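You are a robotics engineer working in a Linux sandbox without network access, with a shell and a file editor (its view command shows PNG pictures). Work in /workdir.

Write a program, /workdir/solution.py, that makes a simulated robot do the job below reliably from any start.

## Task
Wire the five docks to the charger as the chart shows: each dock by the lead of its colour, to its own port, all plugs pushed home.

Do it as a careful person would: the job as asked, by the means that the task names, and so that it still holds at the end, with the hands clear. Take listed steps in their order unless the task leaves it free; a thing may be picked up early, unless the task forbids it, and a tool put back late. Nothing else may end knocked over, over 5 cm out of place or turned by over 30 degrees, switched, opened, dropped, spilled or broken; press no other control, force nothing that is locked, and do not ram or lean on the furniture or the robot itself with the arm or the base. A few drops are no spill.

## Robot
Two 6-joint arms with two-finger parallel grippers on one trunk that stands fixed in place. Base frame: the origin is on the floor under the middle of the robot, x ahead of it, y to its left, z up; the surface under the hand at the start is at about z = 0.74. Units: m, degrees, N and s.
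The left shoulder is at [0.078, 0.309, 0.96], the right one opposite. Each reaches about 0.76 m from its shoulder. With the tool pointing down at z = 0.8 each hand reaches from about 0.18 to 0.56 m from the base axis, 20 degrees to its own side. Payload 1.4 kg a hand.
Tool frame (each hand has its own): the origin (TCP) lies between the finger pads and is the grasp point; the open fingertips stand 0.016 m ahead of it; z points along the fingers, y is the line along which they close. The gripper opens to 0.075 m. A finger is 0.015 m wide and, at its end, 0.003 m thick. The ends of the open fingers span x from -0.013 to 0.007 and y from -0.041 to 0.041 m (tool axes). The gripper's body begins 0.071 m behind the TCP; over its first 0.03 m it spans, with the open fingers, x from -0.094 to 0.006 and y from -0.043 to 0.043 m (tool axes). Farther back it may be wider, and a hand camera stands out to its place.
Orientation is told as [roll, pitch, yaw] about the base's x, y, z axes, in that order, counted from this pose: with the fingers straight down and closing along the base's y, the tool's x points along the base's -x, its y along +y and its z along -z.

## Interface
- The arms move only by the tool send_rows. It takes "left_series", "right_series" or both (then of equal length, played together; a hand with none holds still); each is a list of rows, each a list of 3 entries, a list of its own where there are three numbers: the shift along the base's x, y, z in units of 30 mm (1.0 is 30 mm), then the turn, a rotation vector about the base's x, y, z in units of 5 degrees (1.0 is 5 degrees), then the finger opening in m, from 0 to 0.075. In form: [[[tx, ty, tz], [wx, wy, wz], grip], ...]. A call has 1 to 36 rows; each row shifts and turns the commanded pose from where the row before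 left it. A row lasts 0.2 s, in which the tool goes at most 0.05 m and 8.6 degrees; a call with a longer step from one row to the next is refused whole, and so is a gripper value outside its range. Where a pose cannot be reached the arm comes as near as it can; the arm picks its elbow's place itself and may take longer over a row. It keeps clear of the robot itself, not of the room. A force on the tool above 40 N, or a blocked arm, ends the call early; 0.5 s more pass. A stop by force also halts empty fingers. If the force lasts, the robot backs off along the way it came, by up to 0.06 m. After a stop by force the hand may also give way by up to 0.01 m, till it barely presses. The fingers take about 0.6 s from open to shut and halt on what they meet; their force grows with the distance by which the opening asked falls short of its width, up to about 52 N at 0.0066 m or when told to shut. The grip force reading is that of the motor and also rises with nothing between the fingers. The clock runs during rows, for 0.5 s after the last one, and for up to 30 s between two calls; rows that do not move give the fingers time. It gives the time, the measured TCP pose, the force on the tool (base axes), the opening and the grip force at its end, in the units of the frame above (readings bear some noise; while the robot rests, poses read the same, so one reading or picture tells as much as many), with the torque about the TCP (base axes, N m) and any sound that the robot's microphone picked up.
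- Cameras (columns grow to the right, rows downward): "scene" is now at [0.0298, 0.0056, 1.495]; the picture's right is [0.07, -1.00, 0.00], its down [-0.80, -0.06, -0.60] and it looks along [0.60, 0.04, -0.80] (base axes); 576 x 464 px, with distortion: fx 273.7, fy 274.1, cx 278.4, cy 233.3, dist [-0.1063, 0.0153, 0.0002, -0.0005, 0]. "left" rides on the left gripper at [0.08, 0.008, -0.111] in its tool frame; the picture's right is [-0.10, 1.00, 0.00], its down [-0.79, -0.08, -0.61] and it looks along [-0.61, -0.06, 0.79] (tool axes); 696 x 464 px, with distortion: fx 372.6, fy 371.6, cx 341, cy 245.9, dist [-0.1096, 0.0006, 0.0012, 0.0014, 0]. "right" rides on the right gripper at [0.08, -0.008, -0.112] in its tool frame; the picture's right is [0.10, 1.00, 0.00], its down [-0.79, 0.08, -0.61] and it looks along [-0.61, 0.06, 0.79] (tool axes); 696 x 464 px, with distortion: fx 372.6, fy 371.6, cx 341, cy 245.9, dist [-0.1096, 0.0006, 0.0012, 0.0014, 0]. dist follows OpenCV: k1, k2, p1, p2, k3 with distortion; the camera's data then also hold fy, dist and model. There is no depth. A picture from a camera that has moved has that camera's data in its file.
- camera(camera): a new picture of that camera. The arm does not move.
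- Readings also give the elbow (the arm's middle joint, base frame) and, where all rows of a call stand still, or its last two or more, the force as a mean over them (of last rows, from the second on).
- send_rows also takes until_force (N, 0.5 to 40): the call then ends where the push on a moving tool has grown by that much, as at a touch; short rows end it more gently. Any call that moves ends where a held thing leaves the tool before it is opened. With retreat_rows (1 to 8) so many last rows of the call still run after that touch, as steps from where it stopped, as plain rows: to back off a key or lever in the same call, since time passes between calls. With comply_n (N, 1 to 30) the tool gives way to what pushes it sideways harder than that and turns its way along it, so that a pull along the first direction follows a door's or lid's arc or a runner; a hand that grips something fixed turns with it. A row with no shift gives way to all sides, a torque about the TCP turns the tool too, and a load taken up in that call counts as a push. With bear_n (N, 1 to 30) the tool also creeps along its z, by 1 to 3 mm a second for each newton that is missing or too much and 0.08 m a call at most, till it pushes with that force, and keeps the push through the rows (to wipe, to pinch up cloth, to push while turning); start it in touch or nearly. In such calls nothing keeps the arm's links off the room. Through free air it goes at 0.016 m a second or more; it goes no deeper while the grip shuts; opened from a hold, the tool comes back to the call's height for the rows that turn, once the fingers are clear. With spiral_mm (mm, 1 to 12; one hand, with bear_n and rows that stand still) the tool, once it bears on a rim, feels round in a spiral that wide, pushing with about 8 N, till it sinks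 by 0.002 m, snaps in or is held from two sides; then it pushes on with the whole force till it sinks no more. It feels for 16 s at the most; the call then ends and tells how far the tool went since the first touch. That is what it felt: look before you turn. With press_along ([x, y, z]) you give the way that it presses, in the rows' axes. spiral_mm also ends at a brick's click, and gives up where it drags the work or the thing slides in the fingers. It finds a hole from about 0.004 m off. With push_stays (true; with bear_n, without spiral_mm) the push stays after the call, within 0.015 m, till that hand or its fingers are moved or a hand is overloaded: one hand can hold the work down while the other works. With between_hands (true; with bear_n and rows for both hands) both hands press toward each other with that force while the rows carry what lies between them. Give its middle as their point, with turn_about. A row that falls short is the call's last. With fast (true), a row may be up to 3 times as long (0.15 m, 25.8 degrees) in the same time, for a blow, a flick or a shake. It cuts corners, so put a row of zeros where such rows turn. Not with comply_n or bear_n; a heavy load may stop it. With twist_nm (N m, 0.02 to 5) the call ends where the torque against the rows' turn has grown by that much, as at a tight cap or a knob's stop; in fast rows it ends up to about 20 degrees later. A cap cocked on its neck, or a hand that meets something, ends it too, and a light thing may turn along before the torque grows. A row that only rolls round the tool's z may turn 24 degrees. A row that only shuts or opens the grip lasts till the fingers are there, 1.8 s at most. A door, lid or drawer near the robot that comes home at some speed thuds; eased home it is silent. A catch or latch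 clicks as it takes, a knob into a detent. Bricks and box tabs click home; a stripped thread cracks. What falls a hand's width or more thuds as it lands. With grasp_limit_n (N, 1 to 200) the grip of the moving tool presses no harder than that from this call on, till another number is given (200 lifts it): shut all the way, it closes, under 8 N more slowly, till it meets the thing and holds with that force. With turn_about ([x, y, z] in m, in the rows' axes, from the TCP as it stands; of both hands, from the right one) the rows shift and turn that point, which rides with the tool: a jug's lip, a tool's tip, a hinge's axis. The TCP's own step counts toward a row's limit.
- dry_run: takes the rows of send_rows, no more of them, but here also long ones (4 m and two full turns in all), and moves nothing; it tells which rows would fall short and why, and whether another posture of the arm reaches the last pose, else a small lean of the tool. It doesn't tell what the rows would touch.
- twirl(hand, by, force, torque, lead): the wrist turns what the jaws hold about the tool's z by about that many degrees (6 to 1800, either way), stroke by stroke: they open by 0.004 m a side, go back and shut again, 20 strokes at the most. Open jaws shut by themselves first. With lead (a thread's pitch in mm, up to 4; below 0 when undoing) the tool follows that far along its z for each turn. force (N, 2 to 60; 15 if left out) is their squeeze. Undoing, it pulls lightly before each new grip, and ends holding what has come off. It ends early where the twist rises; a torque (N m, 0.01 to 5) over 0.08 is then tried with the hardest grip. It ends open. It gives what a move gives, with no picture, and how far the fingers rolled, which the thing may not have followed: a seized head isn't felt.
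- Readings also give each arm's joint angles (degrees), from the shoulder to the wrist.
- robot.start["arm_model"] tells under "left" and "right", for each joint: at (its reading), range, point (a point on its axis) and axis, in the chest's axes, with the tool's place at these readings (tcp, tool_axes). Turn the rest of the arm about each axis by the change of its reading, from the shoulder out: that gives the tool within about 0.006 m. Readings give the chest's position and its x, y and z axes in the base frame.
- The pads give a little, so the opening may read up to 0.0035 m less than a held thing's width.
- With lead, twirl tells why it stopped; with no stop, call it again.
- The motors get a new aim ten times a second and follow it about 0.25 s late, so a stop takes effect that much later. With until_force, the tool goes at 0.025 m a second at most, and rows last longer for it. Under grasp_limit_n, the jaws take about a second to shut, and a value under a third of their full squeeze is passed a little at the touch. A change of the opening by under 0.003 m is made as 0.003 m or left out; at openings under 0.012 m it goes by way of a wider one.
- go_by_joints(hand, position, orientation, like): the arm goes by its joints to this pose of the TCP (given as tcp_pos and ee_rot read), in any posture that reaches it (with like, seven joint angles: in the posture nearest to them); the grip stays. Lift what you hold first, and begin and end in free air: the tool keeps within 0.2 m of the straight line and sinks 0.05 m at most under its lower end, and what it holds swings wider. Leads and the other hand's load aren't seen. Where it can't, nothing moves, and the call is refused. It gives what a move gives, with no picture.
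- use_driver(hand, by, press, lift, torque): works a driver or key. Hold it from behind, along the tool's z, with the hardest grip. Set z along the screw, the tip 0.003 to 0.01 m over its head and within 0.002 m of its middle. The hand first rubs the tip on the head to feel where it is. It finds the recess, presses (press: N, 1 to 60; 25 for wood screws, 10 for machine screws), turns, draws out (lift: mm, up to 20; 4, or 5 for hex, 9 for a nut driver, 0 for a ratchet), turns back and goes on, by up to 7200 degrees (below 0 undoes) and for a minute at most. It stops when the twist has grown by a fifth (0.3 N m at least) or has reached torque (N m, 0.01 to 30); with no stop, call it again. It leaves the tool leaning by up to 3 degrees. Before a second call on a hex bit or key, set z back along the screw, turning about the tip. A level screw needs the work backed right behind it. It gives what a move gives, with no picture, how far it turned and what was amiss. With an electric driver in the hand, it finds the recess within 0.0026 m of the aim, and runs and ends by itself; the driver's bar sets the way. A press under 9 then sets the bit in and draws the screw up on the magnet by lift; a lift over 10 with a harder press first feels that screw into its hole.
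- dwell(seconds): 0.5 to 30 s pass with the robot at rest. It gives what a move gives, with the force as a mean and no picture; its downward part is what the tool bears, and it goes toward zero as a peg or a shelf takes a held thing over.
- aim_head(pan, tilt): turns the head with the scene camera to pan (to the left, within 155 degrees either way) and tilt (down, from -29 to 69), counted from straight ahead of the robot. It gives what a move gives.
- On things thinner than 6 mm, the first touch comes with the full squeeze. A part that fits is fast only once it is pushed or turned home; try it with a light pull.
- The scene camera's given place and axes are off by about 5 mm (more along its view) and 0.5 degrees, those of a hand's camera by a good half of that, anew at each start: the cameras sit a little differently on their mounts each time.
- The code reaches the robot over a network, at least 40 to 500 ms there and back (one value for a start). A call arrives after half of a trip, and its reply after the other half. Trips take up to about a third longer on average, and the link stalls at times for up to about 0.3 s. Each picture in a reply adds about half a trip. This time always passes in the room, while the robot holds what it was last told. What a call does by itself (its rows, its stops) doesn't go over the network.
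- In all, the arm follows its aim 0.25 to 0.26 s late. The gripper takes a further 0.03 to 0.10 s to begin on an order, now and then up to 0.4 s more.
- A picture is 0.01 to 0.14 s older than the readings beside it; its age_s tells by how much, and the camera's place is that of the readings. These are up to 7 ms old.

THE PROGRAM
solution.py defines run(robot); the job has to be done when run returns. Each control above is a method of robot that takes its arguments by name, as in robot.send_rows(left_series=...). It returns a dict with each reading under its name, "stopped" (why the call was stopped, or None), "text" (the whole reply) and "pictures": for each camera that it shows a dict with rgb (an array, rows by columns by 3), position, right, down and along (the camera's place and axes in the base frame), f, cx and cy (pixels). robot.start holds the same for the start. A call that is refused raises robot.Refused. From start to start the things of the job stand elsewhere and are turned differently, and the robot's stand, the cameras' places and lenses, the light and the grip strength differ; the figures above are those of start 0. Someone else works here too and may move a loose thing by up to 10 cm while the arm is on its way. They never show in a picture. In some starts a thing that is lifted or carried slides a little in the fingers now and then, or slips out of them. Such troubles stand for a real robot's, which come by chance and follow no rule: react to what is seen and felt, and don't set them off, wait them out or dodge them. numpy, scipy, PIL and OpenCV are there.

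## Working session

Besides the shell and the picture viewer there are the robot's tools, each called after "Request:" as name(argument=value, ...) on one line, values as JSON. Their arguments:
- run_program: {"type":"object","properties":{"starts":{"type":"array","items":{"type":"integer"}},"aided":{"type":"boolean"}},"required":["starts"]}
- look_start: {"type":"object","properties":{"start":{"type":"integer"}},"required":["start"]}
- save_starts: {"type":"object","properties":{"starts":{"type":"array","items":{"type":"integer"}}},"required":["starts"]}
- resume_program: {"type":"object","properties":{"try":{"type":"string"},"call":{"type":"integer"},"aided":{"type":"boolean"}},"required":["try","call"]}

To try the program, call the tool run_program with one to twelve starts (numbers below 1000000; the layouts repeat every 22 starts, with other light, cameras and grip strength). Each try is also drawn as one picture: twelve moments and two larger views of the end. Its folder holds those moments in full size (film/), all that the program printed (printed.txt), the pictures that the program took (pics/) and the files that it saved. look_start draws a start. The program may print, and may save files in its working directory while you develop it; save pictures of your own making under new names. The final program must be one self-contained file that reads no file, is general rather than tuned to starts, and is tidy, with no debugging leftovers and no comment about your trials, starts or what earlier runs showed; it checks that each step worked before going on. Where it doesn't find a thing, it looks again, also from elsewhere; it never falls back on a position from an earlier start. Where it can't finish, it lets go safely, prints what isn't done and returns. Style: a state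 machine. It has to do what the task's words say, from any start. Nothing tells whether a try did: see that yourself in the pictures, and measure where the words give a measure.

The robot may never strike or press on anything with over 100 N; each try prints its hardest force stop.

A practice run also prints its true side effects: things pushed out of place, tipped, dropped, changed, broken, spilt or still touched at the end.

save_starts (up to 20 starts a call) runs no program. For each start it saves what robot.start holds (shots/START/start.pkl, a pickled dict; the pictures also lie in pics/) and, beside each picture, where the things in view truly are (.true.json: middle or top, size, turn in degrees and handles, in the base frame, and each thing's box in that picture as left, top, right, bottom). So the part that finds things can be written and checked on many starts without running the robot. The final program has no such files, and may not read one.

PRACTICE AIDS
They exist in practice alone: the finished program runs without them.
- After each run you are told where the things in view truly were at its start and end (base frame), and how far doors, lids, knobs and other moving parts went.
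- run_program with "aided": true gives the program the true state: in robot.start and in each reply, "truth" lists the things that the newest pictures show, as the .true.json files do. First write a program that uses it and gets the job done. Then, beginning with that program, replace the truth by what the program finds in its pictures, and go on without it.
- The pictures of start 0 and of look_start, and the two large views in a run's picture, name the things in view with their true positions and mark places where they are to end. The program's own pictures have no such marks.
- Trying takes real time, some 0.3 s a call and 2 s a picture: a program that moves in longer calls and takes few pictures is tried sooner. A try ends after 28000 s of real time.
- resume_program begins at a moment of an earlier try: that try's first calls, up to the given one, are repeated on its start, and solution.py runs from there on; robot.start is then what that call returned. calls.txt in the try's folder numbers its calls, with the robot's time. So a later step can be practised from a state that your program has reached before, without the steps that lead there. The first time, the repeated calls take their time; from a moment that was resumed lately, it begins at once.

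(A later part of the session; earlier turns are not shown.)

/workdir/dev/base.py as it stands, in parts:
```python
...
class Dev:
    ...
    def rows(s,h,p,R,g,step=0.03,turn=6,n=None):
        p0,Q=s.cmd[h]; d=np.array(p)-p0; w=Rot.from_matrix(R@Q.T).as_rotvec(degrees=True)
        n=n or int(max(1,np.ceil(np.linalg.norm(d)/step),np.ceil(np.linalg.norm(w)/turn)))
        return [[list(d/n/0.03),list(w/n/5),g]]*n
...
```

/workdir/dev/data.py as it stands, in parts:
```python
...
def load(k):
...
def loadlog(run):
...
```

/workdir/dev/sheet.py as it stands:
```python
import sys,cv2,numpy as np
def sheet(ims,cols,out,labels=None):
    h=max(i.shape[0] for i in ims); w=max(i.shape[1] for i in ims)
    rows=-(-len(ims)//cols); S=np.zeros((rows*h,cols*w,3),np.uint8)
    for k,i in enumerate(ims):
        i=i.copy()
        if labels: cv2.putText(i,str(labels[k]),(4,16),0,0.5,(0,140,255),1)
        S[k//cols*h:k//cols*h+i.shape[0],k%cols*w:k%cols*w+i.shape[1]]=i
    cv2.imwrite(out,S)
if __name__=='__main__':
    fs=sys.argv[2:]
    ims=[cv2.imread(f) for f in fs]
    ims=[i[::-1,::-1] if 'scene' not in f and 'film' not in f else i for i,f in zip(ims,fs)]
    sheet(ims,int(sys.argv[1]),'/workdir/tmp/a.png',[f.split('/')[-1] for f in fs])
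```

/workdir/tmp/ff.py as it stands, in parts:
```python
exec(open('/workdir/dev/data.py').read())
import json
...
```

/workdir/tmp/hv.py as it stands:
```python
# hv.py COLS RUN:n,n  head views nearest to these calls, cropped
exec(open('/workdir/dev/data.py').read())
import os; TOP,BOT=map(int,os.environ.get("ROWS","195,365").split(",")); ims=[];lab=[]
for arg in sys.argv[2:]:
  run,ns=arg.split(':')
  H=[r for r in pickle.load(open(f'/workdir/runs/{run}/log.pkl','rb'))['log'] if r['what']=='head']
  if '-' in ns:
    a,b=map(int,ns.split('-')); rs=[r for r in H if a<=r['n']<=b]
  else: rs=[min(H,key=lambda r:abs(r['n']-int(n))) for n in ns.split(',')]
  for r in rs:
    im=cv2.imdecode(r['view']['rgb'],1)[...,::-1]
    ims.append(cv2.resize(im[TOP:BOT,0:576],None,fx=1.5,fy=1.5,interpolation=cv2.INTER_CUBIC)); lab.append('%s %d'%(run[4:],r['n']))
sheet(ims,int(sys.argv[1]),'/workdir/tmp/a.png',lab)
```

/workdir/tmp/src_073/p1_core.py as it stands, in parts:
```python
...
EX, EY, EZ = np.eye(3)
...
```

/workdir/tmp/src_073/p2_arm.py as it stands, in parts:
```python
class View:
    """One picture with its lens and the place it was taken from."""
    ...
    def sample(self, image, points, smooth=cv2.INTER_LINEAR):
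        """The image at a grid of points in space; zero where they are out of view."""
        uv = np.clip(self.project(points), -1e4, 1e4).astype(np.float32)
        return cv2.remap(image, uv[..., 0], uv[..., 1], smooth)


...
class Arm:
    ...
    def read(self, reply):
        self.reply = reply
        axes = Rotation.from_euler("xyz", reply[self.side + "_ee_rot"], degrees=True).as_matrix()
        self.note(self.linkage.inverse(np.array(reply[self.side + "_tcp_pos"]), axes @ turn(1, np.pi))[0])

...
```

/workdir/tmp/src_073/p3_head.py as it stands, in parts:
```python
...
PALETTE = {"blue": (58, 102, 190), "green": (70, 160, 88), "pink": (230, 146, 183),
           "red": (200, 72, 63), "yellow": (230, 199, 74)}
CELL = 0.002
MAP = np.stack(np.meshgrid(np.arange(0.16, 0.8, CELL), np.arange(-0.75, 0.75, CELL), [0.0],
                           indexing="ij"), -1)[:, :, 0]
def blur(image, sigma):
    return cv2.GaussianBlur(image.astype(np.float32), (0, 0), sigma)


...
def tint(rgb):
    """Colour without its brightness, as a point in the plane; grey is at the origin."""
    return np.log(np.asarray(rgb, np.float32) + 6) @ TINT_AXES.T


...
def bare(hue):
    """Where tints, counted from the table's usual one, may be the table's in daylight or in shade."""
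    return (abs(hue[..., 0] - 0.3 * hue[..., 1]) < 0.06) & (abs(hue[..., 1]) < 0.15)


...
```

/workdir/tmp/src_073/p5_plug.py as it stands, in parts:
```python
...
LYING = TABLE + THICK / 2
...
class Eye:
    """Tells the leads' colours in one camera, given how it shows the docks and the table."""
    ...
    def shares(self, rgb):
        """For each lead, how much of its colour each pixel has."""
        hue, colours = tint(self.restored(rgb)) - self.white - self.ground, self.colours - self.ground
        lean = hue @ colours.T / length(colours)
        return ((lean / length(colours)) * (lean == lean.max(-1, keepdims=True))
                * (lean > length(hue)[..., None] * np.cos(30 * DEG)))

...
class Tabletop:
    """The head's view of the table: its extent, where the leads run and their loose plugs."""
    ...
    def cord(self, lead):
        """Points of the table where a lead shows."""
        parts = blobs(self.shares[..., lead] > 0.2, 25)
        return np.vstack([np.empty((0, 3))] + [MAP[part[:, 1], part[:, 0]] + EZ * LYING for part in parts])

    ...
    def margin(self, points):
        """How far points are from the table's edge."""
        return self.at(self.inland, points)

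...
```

```bash
cd /workdir && ROWS=170,370 python3 tmp/hv.py 2 075_start527:150,164,231,274,295,713 && python3 - <<'E'
import pickle
L=pickle.load(open('/workdir/runs/075_start527/log.pkl','rb'))['log']
for r in L:
    if r['what']=='head' and r['n']<330 or (r['what']=='head' and 680<r['n']<720):
        print(r['n'],{k:(v['centre'],v['yaw']) for k,v in r['all'].items() if k.split()[0] in('blue','green') and 'plug' in k})
E
```

```text
63 {'blue flat plug': ([0.285, 0.299, 0.745], 7.0), 'blue small plug': ([0.353, -0.186, 0.745], -176.0), 'green flat plug': ([0.224, 0.137, 0.745], 1.0), 'green small plug': ([0.234, -0.353, 0.745], -179.0)}
87 {'blue flat plug': ([0.285, 0.299, 0.745], 7.0), 'blue small plug': ([0.353, -0.186, 0.745], -176.0), 'green flat plug': ([0.224, 0.137, 0.745], 1.0), 'green small plug': ([0.238, -0.353, 0.745], -174.0)}
124 {'blue flat plug': ([0.285, 0.299, 0.745], 7.0), 'blue small plug': ([0.354, -0.189, 0.745], -175.0), 'green flat plug': ([0.224, 0.137, 0.745], 1.0), 'green small plug': ([0.238, -0.353, 0.745], -174.0)}
152 {'blue flat plug': ([0.285, 0.299, 0.745], 7.0), 'blue small plug': ([0.354, -0.189, 0.745], -175.0), 'green flat plug': ([0.224, 0.137, 0.745], 1.0), 'green small plug': ([0.238, -0.353, 0.745], -174.0)}
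166 {'blue flat plug': ([0.285, 0.299, 0.745], 7.0), 'blue small plug': ([0.354, -0.189, 0.745], -175.0), 'green flat plug': ([0.266, 0.571, 0.745], 13.0), 'green small plug': ([0.278, 0.081, 0.745], 180.0)}
219 {'blue flat plug': ([0.285, 0.299, 0.745], 7.0), 'blue small plug': ([0.354, -0.189, 0.745], -175.0), 'green flat plug': ([0.266, 0.571, 0.745], 13.0), 'green small plug': ([0.278, 0.081, 0.745], 180.0)}
233 {'blue flat plug': ([0.313, 0.605, 0.745], -31.0), 'blue small plug': ([0.298, 0.136, 0.745], -171.0), 'green flat plug': ([0.313, 0.696, 0.702], 13.0), 'green small plug': ([0.261, 0.237, 0.745], -170.0)}
253 {'blue flat plug': ([0.313, 0.605, 0.745], -31.0), 'blue small plug': ([0.298, 0.136, 0.745], -171.0), 'green flat plug': ([0.313, 0.696, 0.702], 13.0), 'green small plug': ([0.261, 0.237, 0.745], -170.0)}
276 {'blue flat plug': ([0.313, 0.605, 0.745], -31.0), 'blue small plug': ([0.298, 0.136, 0.745], -171.0), 'green flat plug': ([0.313, 0.696, 0.702], 13.0), 'green small plug': ([0.261, 0.237, 0.745], -170.0)}
297 {'blue flat plug': ([0.317, 0.704, 0.606], -47.0), 'blue small plug': ([0.371, 0.38, 0.773], -90.0), 'green flat plug': ([0.313, 0.696, 0.702], 13.0), 'green small plug': ([0.26, 0.263, 0.745], -171.0)}
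327 {'blue flat plug': ([0.317, 0.704, 0.606], -47.0), 'blue small plug': ([0.371, 0.38, 0.774], -90.0), 'green flat plug': ([0.295, 0.695, 0.667], 29.0), 'green small plug': ([0.26, 0.264, 0.745], -172.0)}
689 {'blue flat plug': ([0.312, 0.678, 0.594], 8.0), 'blue small plug': ([0.371, 0.381, 0.774], -91.0), 'green flat plug': ([0.254, 0.697, 0.663], 40.0), 'green small plug': ([0.26, 0.264, 0.745], -173.0)}
713 {'blue flat plug': ([0.312, 0.678, 0.594], 8.0), 'blue small plug': ([0.371, 0.381, 0.774], -91.0), 'green flat plug': ([0.254, 0.697, 0.663], 40.0), 'green small plug': ([0.369, 0.29, 0.773], -90.0)}
```

View /workdir/tmp/a.png

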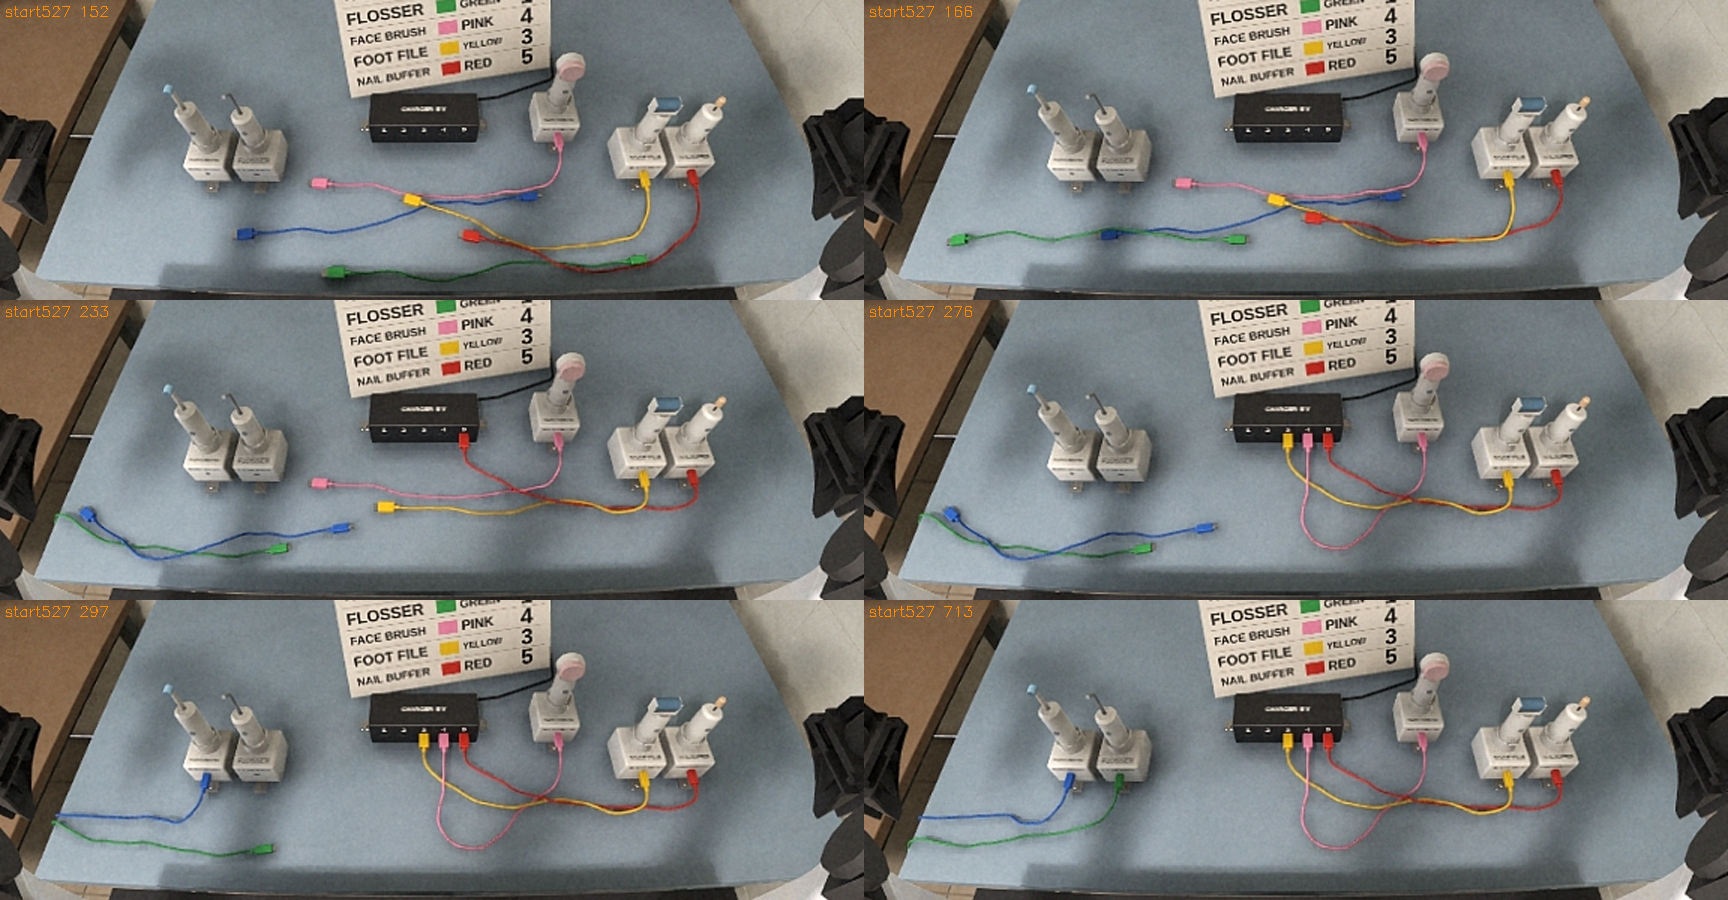

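```bash
cd /workdir && grep -n "BRINK\|^MAP\|^CELL\|^STAGES\|^LEASH" src/*.py | head -20; cat dev/data.py | head -40; sed -n '/^def bare/,/^def /p' src/*.py; ls runs | tail -50 | tr '\n' ' '
```

```text
src/p3_head.py:19:CELL = 0.002
src/p3_head.py:20:MAP = np.stack(np.meshgrid(np.arange(0.16, 0.8, CELL), np.arange(-0.75, 0.75, CELL), [0.0],
src/p5_plug.py:12:BRINK = 0.012                                   # a cord this near the table's edge runs over it
src/p5_plug.py:314:        brink = cord[self.margin(cord) < BRINK]
src/p6_plan.py:13:LEASH = 0.43                                    # how far apart the ends of a cord may be taken
src/p6_plan.py:15:STAGES = np.stack(np.meshgrid(np.arange(0.21, 0.62, 0.015), np.arange(-0.72, 0.721, 0.03), [LYING],
src/p7_job.py:251:            end.overboard = point is not None and self.table.margin(point) < BRINK
src/p7_job.py:497:        return self.end.plug and not self.end.seen and self.table.margin(self.end.place) < BRINK
import pickle,sys,glob,os
for f in sorted(glob.glob('/workdir/src/p*.py')): exec(compile(open(f).read(),f,'exec'))
sys.path.insert(0,'/workdir/dev')
from sheet import sheet
np.set_printoptions(precision=4,suppress=True,linewidth=200)
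LAY=pickle.load(open('/workdir/tmp/lay.pkl','rb'))
STARTS=[1,2,3,4,6,8,9,10,13,17]
class Fake:
    def __init__(s,start): s.start=start
def load(k):
    D=pickle.load(open(f'/workdir/runs/024_start{k}/data.pkl','rb')); out=dict(scene=[],left=[],right=[],d=D['d'],start=D['start'])
    out['arms']={s:Arm(Fake(D['start']),s) for s in SIDES}
    for s,tag,p in D['log']:
        p['rgb']=cv2.imdecode(p['rgb'],1)
        if s=='scene': v=View(p)
        else:
            v=View.__new__(View); v.__dict__.update(p); out['arms'][s].place(v)
        v.tag=tag; out[s].append(v)
    return out
def bgr(a): return np.ascontiguousarray(a[...,::-1])
def loadlog(run):
    D=pickle.load(open(f'/workdir/runs/{run}/log.pkl','rb'))
    D['arms']={s:Arm(Fake(D['start']),s) for s in SIDES}
    for s in SIDES: D['arms'][s].model=D['models'][s]
    D['eye']={}
    for k,e in D.get('eyes',{}).items():
        D['eye'][k]=Eye.__new__(Eye); D['eye'][k].__dict__.update(e)
    def mk(d):
        p=Plug.__new__(Plug); p.thick=THICK; p.__dict__.update(d); return p
    for r in D['log']:
        v=View.__new__(View); v.__dict__.update(r['view']); v.rgb=cv2.imdecode(v.rgb,1); r['side']=v.arm; v.arm=D['arms'].get(v.arm); r.setdefault('held',r.get('what')=='hold'); r['view']=v
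        for k in('guess','plug'):
            if k in r: r[k]=mk(r[k])
    return D
def crop(v,point,half=60,z=4,img=None,plugs=()):
    img=v.rgb if img is None else img
    c=v.project(point).round().astype(int)
    M=np.array([[z,0,-z*(c[0]-half)],[0,z,-z*(c[1]-half)]],float)
    out=cv2.warpAffine(img,M,(2*half*z,2*half*z),flags=cv2.INTER_CUBIC)
    out=bgr(out) if out.ndim==3 else cv2.cvtColor((out.clip(0,1)*255).astype(np.uint8),cv2.COLOR_GRAY2BGR)
def bare(hue):
    """Where tints, counted from the table's usual one, may be the table's in daylight or in shade."""
    return (abs(hue[..., 0] - 0.3 * hue[..., 1]) < 0.06) & (abs(hue[..., 1]) < 0.15)


def window_mean(image, xs, ys):
061_start304 061_start305 061_start306 061_start307 061_start308 061_start309 061_start310 061_start311 067_start103 067_start125 067_start308 067_start419 067_start427 067_start451 067_start464 067_start466 067_start477 067_start494 067_start495 067_start498 068_start427 069_start427 070_start427 071_start427 072_start427 072_start464 072_start508 072_start510 072_start511 072_start512 072_start513 072_start514 072_start515 072_start527 072_start532 072_start549 073_start427 074_start427 075_start427 075_start527 075_start551 075_start552 075_start554 075_start555 075_start557 075_start559 075_start561 075_start566 075_start569 075_start571 
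```

```bash
cd /workdir && python3 - <<'E'
import pickle,glob,re,numpy as np
for d in sorted(glob.glob('runs/06[07]_*')+glob.glob('runs/07[25]_*')):
    try: K=pickle.load(open(d+'/log.pkl','rb'))
    except Exception as e: continue
    L=[r for r in K['log'] if r['what']=='head']
    dy=round((K['sockets'][7]['point'][1]+0.005)/0.05)*0.05; dx=round((K['sockets'][7]['point'][0]-0.565)/0.05)*0.05
    s=d[5:]+' dx %.2f dy %.2f'%(dx,dy)
    for c in('blue','green'):
        prev=None;out=''
        for r in L:
            f,m=r['all'].get(c+' flat plug'),r['all'].get(c+' small plug')
            if m and m['centre'][2]>0.765 and f:
                out=' | %s %.2f,%.2f y%d -> %.2f,%.2f z%.2f'%(c,prev['centre'][0]-dx,prev['centre'][1]-dy,prev['yaw'],f['centre'][0]-dx,f['centre'][1]-dy,f['centre'][2]) if prev else ''
                break
            prev=f or prev
        s+=out
    print(s)
E
```

```text
060_start242 dx 0.00 dy 0.00 | blue 0.42,0.51 y-56 -> 0.42,0.52 z0.75 | green 0.36,0.54 y11 -> 0.36,0.58 z0.74
060_start243 dx -0.05 dy 0.00 | blue 0.41,0.51 y-29 -> 0.42,0.52 z0.75 | green 0.35,0.49 y-11 -> 0.36,0.49 z0.74
060_start244 dx 0.00 dy 0.15 | blue 0.42,0.51 y-11 -> 0.43,0.52 z0.74 | green 0.36,0.48 y-24 -> 0.36,0.49 z0.74
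060_start247 dx 0.00 dy 0.00 | blue 0.42,0.51 y-56 -> 0.41,0.52 z0.75 | green 0.36,0.57 y-16 -> 0.36,0.60 z0.74
060_start249 dx -0.05 dy 0.10 | blue 0.41,0.50 y-34 -> 0.41,0.52 z0.75 | green 0.35,0.59 y-19 -> 0.35,0.60 z0.74
060_start252 dx 0.00 dy -0.05 | blue 0.36,0.47 y-5 -> 0.36,0.48 z0.75 | green 0.37,0.56 y-2 -> 0.37,0.57 z0.74
060_start253 dx 0.00 dy 0.00 | blue 0.42,0.51 y-49 -> 0.43,0.52 z0.75 | green 0.37,0.57 y-29 -> 0.37,0.58 z0.74
060_start254 dx -0.05 dy 0.15 | blue 0.42,0.51 y-34 -> 0.43,0.52 z0.75 | green 0.37,0.54 y-29 -> 0.37,0.54 z0.74
060_start255 dx -0.05 dy 0.00 | blue 0.41,0.51 y-44 -> 0.42,0.52 z0.75 | green 0.35,0.57 y-26 -> 0.35,0.59 z0.74
060_start260 dx 0.00 dy 0.10 | blue 0.42,0.50 y-24 -> 0.42,0.52 z0.75 | green 0.36,0.54 y3 -> 0.36,0.58 z0.74
060_start262 dx 0.00 dy 0.10 | blue 0.42,0.50 y-39 -> 0.42,0.52 z0.74 | green 0.37,0.53 y-38 -> 0.37,0.53 z0.74
060_start263 dx -0.10 dy 0.00 | blue 0.42,0.56 y-24 -> 0.44,0.56 z0.74 | green 0.37,0.57 y-2 -> 0.37,0.57 z0.74
067_start103 dx -0.05 dy 0.10 | blue 0.42,0.50 y-37 -> 0.44,0.52 z0.74 | green 0.36,0.58 y-34 -> 0.36,0.58 z0.74
067_start125 dx -0.05 dy 0.10 | blue 0.42,0.50 y-44 -> 0.43,0.52 z0.75 | green 0.36,0.58 y-33 -> 0.36,0.58 z0.74
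067_start308 dx 0.00 dy 0.00 | blue 0.41,0.51 y-53 -> 0.41,0.52 z0.75 | green 0.36,0.54 y13 -> 0.36,0.56 z0.74
067_start419 dx -0.05 dy 0.00 | blue 0.41,0.52 y-29 -> 0.42,0.51 z0.74 | green 0.35,0.50 y-10 -> 0.34,0.50 z0.75
067_start427 dx -0.10 dy 0.05 | blue 0.41,0.54 y-30 -> 0.41,0.56 z0.74
067_start451 dx 0.00 dy 0.00 | blue 0.42,0.51 y-42 -> 0.43,0.54 z0.74 | green 0.37,0.57 y-33 -> 0.37,0.57 z0.74
067_start464 dx 0.00 dy 0.15 | blue 0.39,0.24 y1 -> 0.37,0.25 z0.74 | green 0.37,0.54 y-24 -> 0.37,0.55 z0.74
067_start466 dx -0.10 dy 0.00 | blue 0.40,0.57 y14 -> 0.41,0.64 z0.75 | green 0.35,0.60 y23 -> 0.35,0.69 z0.73
067_start477 dx -0.05 dy 0.10 | blue 0.42,0.50 y-38 -> 0.43,0.52 z0.75 | green 0.36,0.59 y-23 -> 0.36,0.59 z0.74
067_start494 dx 0.00 dy -0.05 | blue 0.44,0.59 y-5 -> 0.44,0.61 z0.75 | green 0.37,0.57 y-5 -> 0.38,0.59 z0.74
067_start495 dx 0.00 dy 0.00 | blue 0.42,0.51 y-51 -> 0.43,0.53 z0.75 | green 0.36,0.56 y-33 -> 0.35,0.57 z0.74
067_start498 dx 0.00 dy -0.05 | blue 0.42,0.47 y-7 -> 0.43,0.49 z0.75 | green 0.36,0.53 y-6 -> 0.36,0.55 z0.75
072_start427 dx -0.10 dy 0.05 | blue 0.43,0.52 y-42 -> 0.43,0.53 z0.74
072_start464 dx 0.00 dy 0.15 | blue 0.42,0.51 y-8 -> 0.42,0.53 z0.74 | green 0.37,0.53 y-21 -> 0.37,0.55 z0.74
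072_start508 dx 0.00 dy 0.15 | blue 0.42,0.46 y-1 -> 0.43,0.44 z0.75 | green 0.36,0.47 y-14 -> 0.36,0.49 z0.74
072_start510 dx -0.10 dy 0.00 | blue 0.43,0.56 y-30 -> 0.45,0.56 z0.74 | green 0.38,0.60 y-6 -> 0.39,0.61 z0.74
072_start511 dx 0.00 dy 0.00 | blue 0.42,0.51 y-42 -> 0.43,0.53 z0.75 | green 0.36,0.57 y-39 -> 0.36,0.57 z0.74
072_start512 dx -0.05 dy 0.05 | blue 0.41,0.52 y-30 -> 0.41,0.54 z0.75 | green 0.36,0.58 y-35 -> 0.36,0.58 z0.74
072_start513 dx -0.05 dy 0.10 | blue 0.42,0.49 y-45 -> 0.41,0.50 z0.75 | green 0.36,0.59 y-19 -> 0.36,0.61 z0.74
072_start514 dx -0.05 dy 0.15 | blue 0.42,0.51 y-35 -> 0.43,0.51 z0.75 | green 0.36,0.54 y-22 -> 0.36,0.54 z0.74
072_start515 dx -0.10 dy 0.05 | blue 0.42,0.55 y-30 -> 0.43,0.55 z0.74 | green 0.37,0.58 y-19 -> 0.37,0.59 z0.74
072_start527 dx -0.10 dy 0.00 | blue 0.37,0.47 y-74 -> 0.27,0.37 z0.43
072_start532 dx -0.10 dy 0.00 | blue 0.41,0.57 y-11 -> 0.42,0.57 z0.75 | green 0.37,0.63 y19 -> 0.38,0.60 z0.74
072_start549 dx -0.10 dy 0.00 | blue 0.42,0.56 y-28 -> 0.44,0.56 z0.74 | green 0.39,0.56 y9 -> 0.39,0.55 z0.75
075_start427 dx -0.10 dy 0.05 | blue 0.44,0.53 y-26 -> 0.44,0.53 z0.74 | green 0.37,0.49 y2 -> 0.37,0.48 z0.75
075_start527 dx -0.10 dy 0.00 | blue 0.41,0.60 y-31 -> 0.42,0.70 z0.61 | green 0.35,0.70 y40 -> 0.35,0.70 z0.66
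075_start551 dx -0.05 dy 0.00 | blue 0.41,0.51 y-29 -> 0.42,0.52 z0.74 | green 0.35,0.51 y-13 -> 0.35,0.52 z0.75
075_start552 dx 0.00 dy 0.15 | blue 0.42,0.51 y-12 -> 0.43,0.52 z0.74 | green 0.37,0.51 y-27 -> 0.37,0.52 z0.74
075_start554 dx -0.10 dy 0.00 | blue 0.35,0.53 y14 -> 0.35,0.55 z0.75 | green 0.37,0.60 y25 -> 0.37,0.66 z0.74
075_start555 dx 0.00 dy 0.00 | blue 0.42,0.51 y-36 -> 0.41,0.53 z0.75 | green 0.37,0.57 y-17 -> 0.38,0.59 z0.74
075_start557 dx -0.05 dy 0.10 | blue 0.40,0.50 y-39 -> 0.40,0.51 z0.75 | green 0.38,0.56 y-18 -> 0.38,0.57 z0.74
075_start559 dx -0.10 dy 0.05 | blue 0.41,0.54 y-30 -> 0.42,0.55 z0.75 | green 0.36,0.57 y-23 -> 0.36,0.58 z0.74
075_start561 dx 0.00 dy 0.00 | blue 0.42,0.51 y-48 -> 0.43,0.53 z0.74 | green 0.37,0.57 y-37 -> 0.36,0.57 z0.74
075_start566 dx 0.00 dy 0.15 | blue 0.42,0.50 y-14 -> 0.43,0.52 z0.74 | green 0.35,0.53 y-33 -> 0.35,0.53 z0.74
075_start569 dx 0.00 dy 0.00 | blue 0.42,0.51 y-49 -> 0.43,0.52 z0.74 | green 0.35,0.56 y-29 -> 0.35,0.56 z0.75
075_start571 dx -0.10 dy 0.00 | blue 0.42,0.56 y-30 -> 0.42,0.52 z0.75 | green 0.37,0.55 y3 -> 0.36,0.56 z0.75
```

```bash
cd /workdir && cat > tmp/d1.py <<'E'
exec(open('/workdir/dev/data.py').read())
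D=loadlog('075_start527'); ims=[];lab=[]
for r in D['log']:
    if r['what']=='head' and r['n'] in (233,297,327,358,713):
        T=Tabletop(r['view'],D['eye']['head'],r['boxes'])
        for name in('blue','green'):
            l=list(PALETTE).index(name); c=T.cord(l); k=c[:,1].argmax()
            print(r['n'],name,[(p.centre[:2].round(3),round(p.width*1e3,1)) for p in T.plugs[l]],'far',c[k][:2],'margin',T.margin(c[k]))
        top=r['view'].sample(r['view'].rgb,MAP+EZ*LYING,cv2.INTER_CUBIC).copy()
        top[(T.inland>0)&(T.inland<0.003)]=(255,0,255)
        top[(T.shares.max(-1)>0.2)]=(255,255,255)
        ims.append(cv2.resize(top[:200,500:][::-1,::-1],None,fx=2,fy=2,interpolation=cv2.INTER_NEAREST)); lab.append(str(r['n']))
sheet(ims,3,'/workdir/tmp/a.png',lab)
E
python3 tmp/d1.py
```

```text
233 blue [(array([0.313, 0.596]), np.float32(17.2)), (array([0.299, 0.138]), np.float32(15.2))] far [0.316 0.614] margin 0.08213004
233 green [(array([0.263, 0.236]), np.float32(13.6))] far [0.3   0.658] margin 0.042020004
297 blue [] far [0.312 0.658] margin 0.040110003
297 green [(array([0.262, 0.261]), np.float32(14.0))] far [0.294 0.66 ] margin 0.040110003
327 blue [] far [0.3   0.658] margin 0.042020004
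327 green [(array([0.262, 0.263]), np.float32(13.9))] far [0.296 0.662] margin 0.038200002
358 blue [] far [0.3   0.658] margin 0.042020004
358 green [(array([0.262, 0.263]), np.float32(14.2))] far [0.258 0.662] margin 0.042020004
713 blue [] far [0.302 0.658] margin 0.05539
713 green [] far [0.258 0.66 ] margin 0.0589572
```

View /workdir/tmp/a.png

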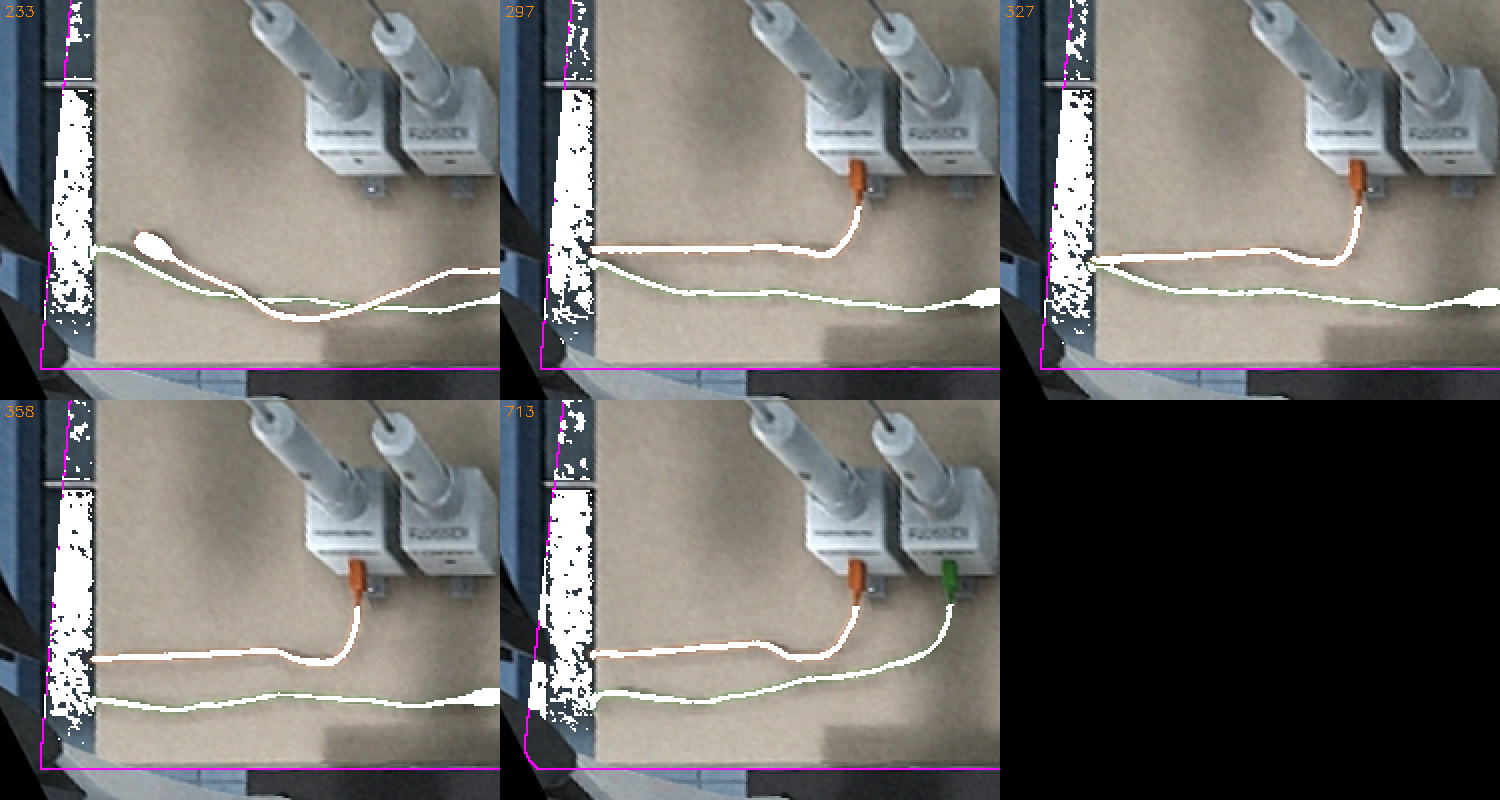

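```bash
cd /workdir && sed -n '/^def largest_hull/,/^def /p;/^def blobs/,/^def /p' src/*.py; cat > tmp/d2.py <<'E'
exec(open('/workdir/dev/data.py').read())
def part(mask):
    m=cv2.morphologyEx(mask.astype(np.uint8),cv2.MORPH_OPEN,np.ones((5,5),np.uint8))
    n,l,st,_=cv2.connectedComponentsWithStats(m); return l==1+st[1:,4].argmax()
for d in sorted(glob.glob('runs/06[017]_*')+glob.glob('runs/07[25]_*')+glob.glob('runs/05[0-9]_*')):
    try: K=pickle.load(open(d+'/log.pkl','rb')); e=K['eyes']['head']
    except Exception as ex: continue
    L=[r for r in K['log'] if r['what']=='head']
    if len(L)<3 or 'ground' not in e or 'boxes' not in L[1]: continue
    dy=round((K['sockets'][7]['point'][1]+0.005)/0.05)*0.05; dx=round((K['sockets'][7]['point'][0]-0.565)/0.05)*0.05
    eye=Eye.__new__(Eye); eye.__dict__.update(e)
    r=L[len(L)//2]; v=View.__new__(View); v.__dict__.update(r['view']); v.rgb=cv2.imdecode(v.rgb,1)
    T=Tabletop(v,eye,r['boxes'])
    top=v.sample(v.rgb,MAP+EZ*LYING,cv2.INTER_CUBIC)
    hue, lit = tint(blur(top, 1.5)) - eye.white - eye.ground, top.sum(-1) > 120
    P=part(bare(hue)&lit); rows=P[P.any(1)]
    ys=MAP[0,:,1]; lo,hi=ys[rows.argmax(1)],ys[len(ys)-1-rows[:,::-1].argmax(1)]
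    S=T.inland[int((0.36+dx-0.16)/CELL)]>0
    print(d[5:],'dx %.2f dy %.2f'%(dx,dy),'hull %.3f %.3f'%(ys[S].min()-dy,ys[S].max()-dy),' med %.3f %.3f'%(np.median(lo)-dy,np.median(hi)-dy),' q25/75',(np.percentile(lo,[25,75])-dy).round(2),(np.percentile(hi,[25,75])-dy).round(2), 'front %.3f'%(MAP[(T.inland[:,375]>0).argmax(),0,0]-dx))
E
python3 tmp/d2.py > tmp/d2.txt; wc -l tmp/d2.txt; sort -k5,5 tmp/d2.txt | awk '{print $1,$3,$5,$7,$8,$10,$11,$NF}' | column -c 200
```

```text
def blobs(mask, least):
    """Pixel lists (column, row) of the mask's parts, the largest first."""
    count, labels, stats, _ = cv2.connectedComponentsWithStats(mask.astype(np.uint8))
    order = sorted(range(1, count), key=lambda k: -stats[k, cv2.CC_STAT_AREA])
    return [np.argwhere(labels == k)[:, ::-1] for k in order if stats[k, cv2.CC_STAT_AREA] >= least]


def find_chart(view, white):
def largest_hull(mask):
    """The convex hull of the largest part of a table map, closed over the cords that cross it."""
    closed = cv2.morphologyEx(mask.astype(np.uint8), cv2.MORPH_CLOSE, disc(5))
    parts = blobs(cv2.morphologyEx(closed, cv2.MORPH_OPEN, disc(8)), 1)
    if not parts:
        raise Setback("no table in view")
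    return cv2.fillConvexPoly(np.zeros_like(closed), cv2.convexHull(parts[0].astype(np.int32)), 1)


class Tabletop:
    """The head's view of the table: its extent, where the leads run and their loose plugs."""

    def __init__(self, view, eye, hiding):
        free = np.ones(view.rgb.shape[:2], np.uint8)
        for low, high in hiding:
            corners = view.project((low + high) / 2 + SIGNS * (high - low) / 2)
            cv2.fillConvexPoly(free, cv2.convexHull(corners.round().astype(np.int32)), 0)
        points = MAP + EZ * LYING
        top, free = view.sample(view.rgb, points, cv2.INTER_CUBIC), view.sample(free, points, cv2.INTER_NEAREST)
        hue, lit = tint(blur(top, 1.5)) - eye.white - eye.ground, top.sum(-1) > 120
        surely, surface = (largest_hull(plain & lit) for plain in (length(hue) < 0.08, bare(hue)))
        surface[:int(np.median(surely.argmax(0)[surely.any(0)]))] = 0
        self.inland = cv2.distanceTransform(np.pad(surface, 1), cv2.DIST_L2, 3)[1:-1, 1:-1] * CELL
        self.shares = ((eye.shares(top) - 0.15) / 0.85).clip(0, 1) * (surface * free)[..., None]
        self.plugs = [self.find_plugs(share) for share in np.moveaxis(self.shares, -1, 0)]

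    def cord(self, lead):
        """Points of the table where a lead shows."""
        parts = blobs(self.shares[..., lead] > 0.2, 25)
        return np.vstack([np.empty((0, 3))] + [MAP[part[:, 1], part[:, 0]] + EZ * LYING for part in parts])

    def free_end(self, lead, last_place, other_end):
        """Where a plug that does not show is: past the table's edge, covered in its place or at its cord's end."""
        cord = self.cord(lead)
        brink = cord[self.margin(cord) < BRINK]
        if not len(cord) or (not len(brink) and last_place is not None and length(cord - last_place).min() < 0.04):
            return None
        points = brink if len(brink) else cord
        return points[length(points - other_end).argmax()]

    @staticmethod
    def at(image, points):
        cells = ((points - MAP[0, 0])[..., :2] / CELL).round().astype(int).clip(0, np.array(MAP.shape[:2]) - 1)
        return image[tuple(np.moveaxis(cells, -1, 0))]

    def margin(self, points):
        """How far points are from the table's edge."""
        return self.at(self.inland, points)

    def hazard(self, points, headings, lead):
        """For points and headings of a lead, a cost for being near another lead or the table's edge."""
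        others = np.delete(self.shares, lead, -1).max(-1) < 0.3
        clear = cv2.distanceTransform(others.astype(np.uint8), cv2.DIST_L2, 3) * CELL
        middles, rears, tails = (points[..., None, :] - back * turn(2, headings)[..., 0] for back in (0, 0.015, 0.08))
        return (5 * (0.035 - self.at(clear, middles)).clip(0) + 5 * (0.025 - self.at(clear, rears)).clip(0)
                + 20 * (0.055 - self.margin(middles)).clip(0) + 20 * (0.03 - self.margin(tails)).clip(0))

    @staticmethod
    def find_plugs(share):
        found = []
        for at in peaks(blur(share, 2.2), 0.6, 14, 3):
            centre = MAP[tuple(at)]
            for _ in range(3):
                weight = share * (length(MAP - centre) < 0.017)
                centre = np.average(MAP.reshape(-1, 3), 0, weight.ravel())
            near = length(MAP - centre) < 0.05
            offsets, weight = MAP[near] - centre, share[near]
            yaws = np.arange(0, 360, 5) * DEG
            x, y, _ = np.moveaxis(offsets @ turn(2, yaws), -1, 0)
            body = (abs(x) < BODY / 2 + 0.002) & (abs(y) < 0.008)
            tail = (x < -BODY / 2) & (x > -0.035) & (abs(y) < 0.005)
            best = ((body + tail * 1.0 - (x > BODY / 2 + 0.003)) @ weight).argmax()
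            width = weight @ ((abs(x[best]) < 0.01) & (abs(y[best]) < 0.016)) * CELL ** 2 / 0.02
            found.append(Plug(centre + EZ * LYING, yaws[best], width))
        return found


# ----------------------------------------------------------------------------
# Room to move: clearances, routes, grips and places to set a plug down.
# ----------------------------------------------------------------------------

PUSH_PITCH = 43 * DEG                           # keeps the hand off both the table and the socket's face
PITCH_RANGE = np.array([35, 53]) * DEG
MOST_LEAN = 38 * DEG                            # how far the hand can roll with a plug on the table
PUSH_REACH = 0.38                               # an arm pushes badly farther to the side of its shoulder
HOVER = 0.055
SPREAD = 0.012                                  # how much wider than a thing the fingers open
LEASH = 0.43                                    # how far apart the ends of a cord may be taken
CRUISE = TABLE + 0.085                          # takes the fingers over the cords of seated plugs
STAGES = np.stack(np.meshgrid(np.arange(0.21, 0.62, 0.015), np.arange(-0.72, 0.721, 0.03), [LYING],
                              indexing="ij"), -1)[:, :, 0]
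HEADINGS = np.arange(-180, 180, 15) * DEG
FINGER_SECTIONS = [(.002, .012, .003), (-.010, .007, .005), (.002, -.004, .009), (-.020, -.008, .010),
                   (-.002, -.025, .017), (-.035, -.025, .017), (-.005, -.05, .024), (-.035, -.05, .024),
                   (-.06, -.055, .024)]         # tool x, tool z, thickness
PALM = ([(x, y, -.086, .017) for x in (-.079, -.044, -.009) for y in (-.04, -.014, .014, .04)]
        + [(x, y, z, .007) for x in (-.087, -.001) for y in (-.05, .05) for z in (-.078, -.094)]
        + [(-.044, 0, -.125, .035), (-.044, 0, -.166, .04), (.08, 0, -.111, .022), (.04, 0, -.115, .012)])
TRUNK = np.array([[[-.3, -.48, 0], [.17, .48, .852]], [[-.1, -.06, 0], [.08, .06, 1.6]],
                  [[0, .23, 0], [.135, .38, 1.0]], [[0, -.38, 0], [.135, -.23, 1.0]]])


def hand_spheres(opening):
0 tmp/d2.txtTraceback (most recent call last):
  File "/workdir/tmp/d2.py", line 10, in <module>
    dy=round((K['sockets'][7]['point'][1]+0.005)/0.05)*0.05; dx=round((K['sockets'][7]['point'][0]-0.565)/0.05)*0.05
              ~^^^^^^^^^^^
KeyError: 'sockets'
bash: column: command not found
```

```bash
cd /workdir && sed -i "s/e=K\['eyes'\]\['head'\]/e=K['eyes']['head']; K['sockets']/" tmp/d2.py && python3 tmp/d2.py > tmp/d2.txt; wc -l tmp/d2.txt; sort -k5,5 tmp/d2.txt | awk '{print $1,$3,$5,"|",$7,$8,"|",$10,$11,"|",$NF}' | sed 's/_start/:/' | paste - - 
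```

```text
60 tmp/d2.txt
052:234 0.00 -0.05 | -0.700 0.662 | -0.700 0.662 | 0.278	060:252 0.00 -0.05 | -0.700 0.654 | -0.700 0.652 | 0.282
067:494 0.00 -0.05 | -0.686 0.658 | -0.700 0.658 | 0.282	067:498 0.00 -0.05 | -0.696 0.662 | -0.042 0.660 | 0.282
052:220 0.00 0.00 | -0.750 0.664 | -0.750 0.664 | 0.280	052:224 -0.10 0.00 | -0.750 0.710 | -0.750 0.664 | 0.284
052:239 0.00 0.00 | -0.744 0.662 | -0.750 0.660 | 0.286	060:242 0.00 0.00 | -0.744 0.658 | -0.750 0.658 | 0.280
060:243 -0.05 0.00 | -0.724 0.658 | -0.750 0.658 | 0.284	060:247 0.00 0.00 | -0.750 0.658 | -0.750 0.658 | 0.282
060:253 0.00 0.00 | -0.738 0.660 | -0.750 0.658 | 0.284	060:255 -0.05 0.00 | -0.750 0.658 | -0.750 0.656 | 0.284
060:263 -0.10 0.00 | -0.742 0.668 | -0.750 0.668 | 0.288	067:308 0.00 0.00 | -0.734 0.662 | -0.750 0.658 | 0.282
067:419 -0.05 0.00 | -0.750 0.662 | -0.750 0.660 | 0.282	067:451 0.00 0.00 | -0.750 0.658 | -0.214 0.656 | 0.284
067:466 -0.10 0.00 | -0.750 0.664 | -0.750 0.662 | 0.286	067:495 0.00 0.00 | -0.750 0.664 | -0.750 0.664 | 0.284
072:510 -0.10 0.00 | -0.710 0.658 | -0.750 0.664 | 0.286	072:511 0.00 0.00 | -0.750 0.656 | -0.750 0.654 | 0.286
072:527 -0.10 0.00 | -0.750 0.696 | -0.750 0.654 | 0.288	072:532 -0.10 0.00 | -0.750 0.706 | -0.236 0.662 | 0.286
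072:549 -0.10 0.00 | -0.692 0.616 | -0.750 0.664 | 0.290	075:527 -0.10 0.00 | -0.750 0.684 | -0.750 0.656 | 0.290
075:551 -0.05 0.00 | -0.750 0.660 | -0.750 0.658 | 0.286	075:554 -0.10 0.00 | -0.744 0.662 | -0.750 0.660 | 0.286
075:555 0.00 0.00 | -0.746 0.656 | -0.750 0.654 | 0.288	075:561 0.00 0.00 | -0.730 0.658 | -0.750 0.660 | 0.280
075:569 0.00 0.00 | -0.746 0.660 | -0.038 0.660 | 0.282	075:571 -0.10 0.00 | -0.750 0.694 | -0.750 0.666 | 0.290
052:226 -0.05 0.05 | -0.766 0.660 | -0.764 0.660 | 0.282	052:229 -0.10 0.05 | -0.798 0.666 | -0.762 0.666 | 0.288
067:427 -0.10 0.05 | -0.746 0.594 | -0.760 0.658 | 0.290	072:427 -0.10 0.05 | -0.746 0.594 | -0.257 0.658 | 0.290
072:512 -0.05 0.05 | -0.796 0.658 | -0.768 0.656 | 0.284	072:515 -0.10 0.05 | -0.800 0.696 | -0.764 0.664 | 0.272
075:427 -0.10 0.05 | -0.746 0.594 | -0.760 0.658 | 0.290	075:559 -0.10 0.05 | -0.764 0.662 | -0.760 0.662 | 0.288
052:223 -0.05 0.10 | -0.766 0.572 | -0.766 0.648 | 0.282	052:227 -0.05 0.10 | -0.760 0.616 | -0.760 0.648 | 0.286
052:235 -0.05 0.10 | -0.760 0.648 | -0.760 0.648 | 0.284	052:237 -0.05 0.10 | -0.764 0.648 | -0.762 0.648 | 0.282
060:249 -0.05 0.10 | -0.766 0.648 | -0.764 0.648 | 0.282	060:260 0.00 0.10 | -0.760 0.634 | -0.760 0.648 | 0.282
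060:262 0.00 0.10 | -0.760 0.640 | -0.762 0.648 | 0.286	067:103 -0.05 0.10 | -0.766 0.648 | -0.766 0.648 | 0.282
067:125 -0.05 0.10 | -0.850 0.648 | -0.850 0.648 | 0.286	067:477 -0.05 0.10 | -0.850 0.648 | -0.768 0.648 | 0.288
072:513 -0.05 0.10 | -0.760 0.648 | -0.758 0.648 | 0.284	075:557 -0.05 0.10 | -0.762 0.610 | -0.762 0.648 | 0.286
052:228 -0.05 0.15 | -0.762 0.598 | -0.760 0.598 | 0.286	052:236 0.00 0.15 | -0.762 0.536 | -0.762 0.598 | 0.280
060:244 0.00 0.15 | -0.764 0.538 | -0.764 -0.100 | 0.280	060:254 -0.05 0.15 | -0.766 0.598 | 0.088 0.598 | 0.270
067:464 0.00 0.15 | -0.900 0.598 | -0.900 -0.161 | 0.282	072:464 0.00 0.15 | -0.882 0.586 | -0.900 0.598 | 0.282
072:508 0.00 0.15 | -0.764 0.552 | -0.766 0.598 | 0.282	072:514 -0.05 0.15 | -0.760 0.598 | -0.760 0.598 | 0.288
075:552 0.00 0.15 | -0.760 0.564 | -0.760 -0.190 | 0.282	075:566 0.00 0.15 | -0.762 0.588 | -0.762 0.598 | 0.282
```

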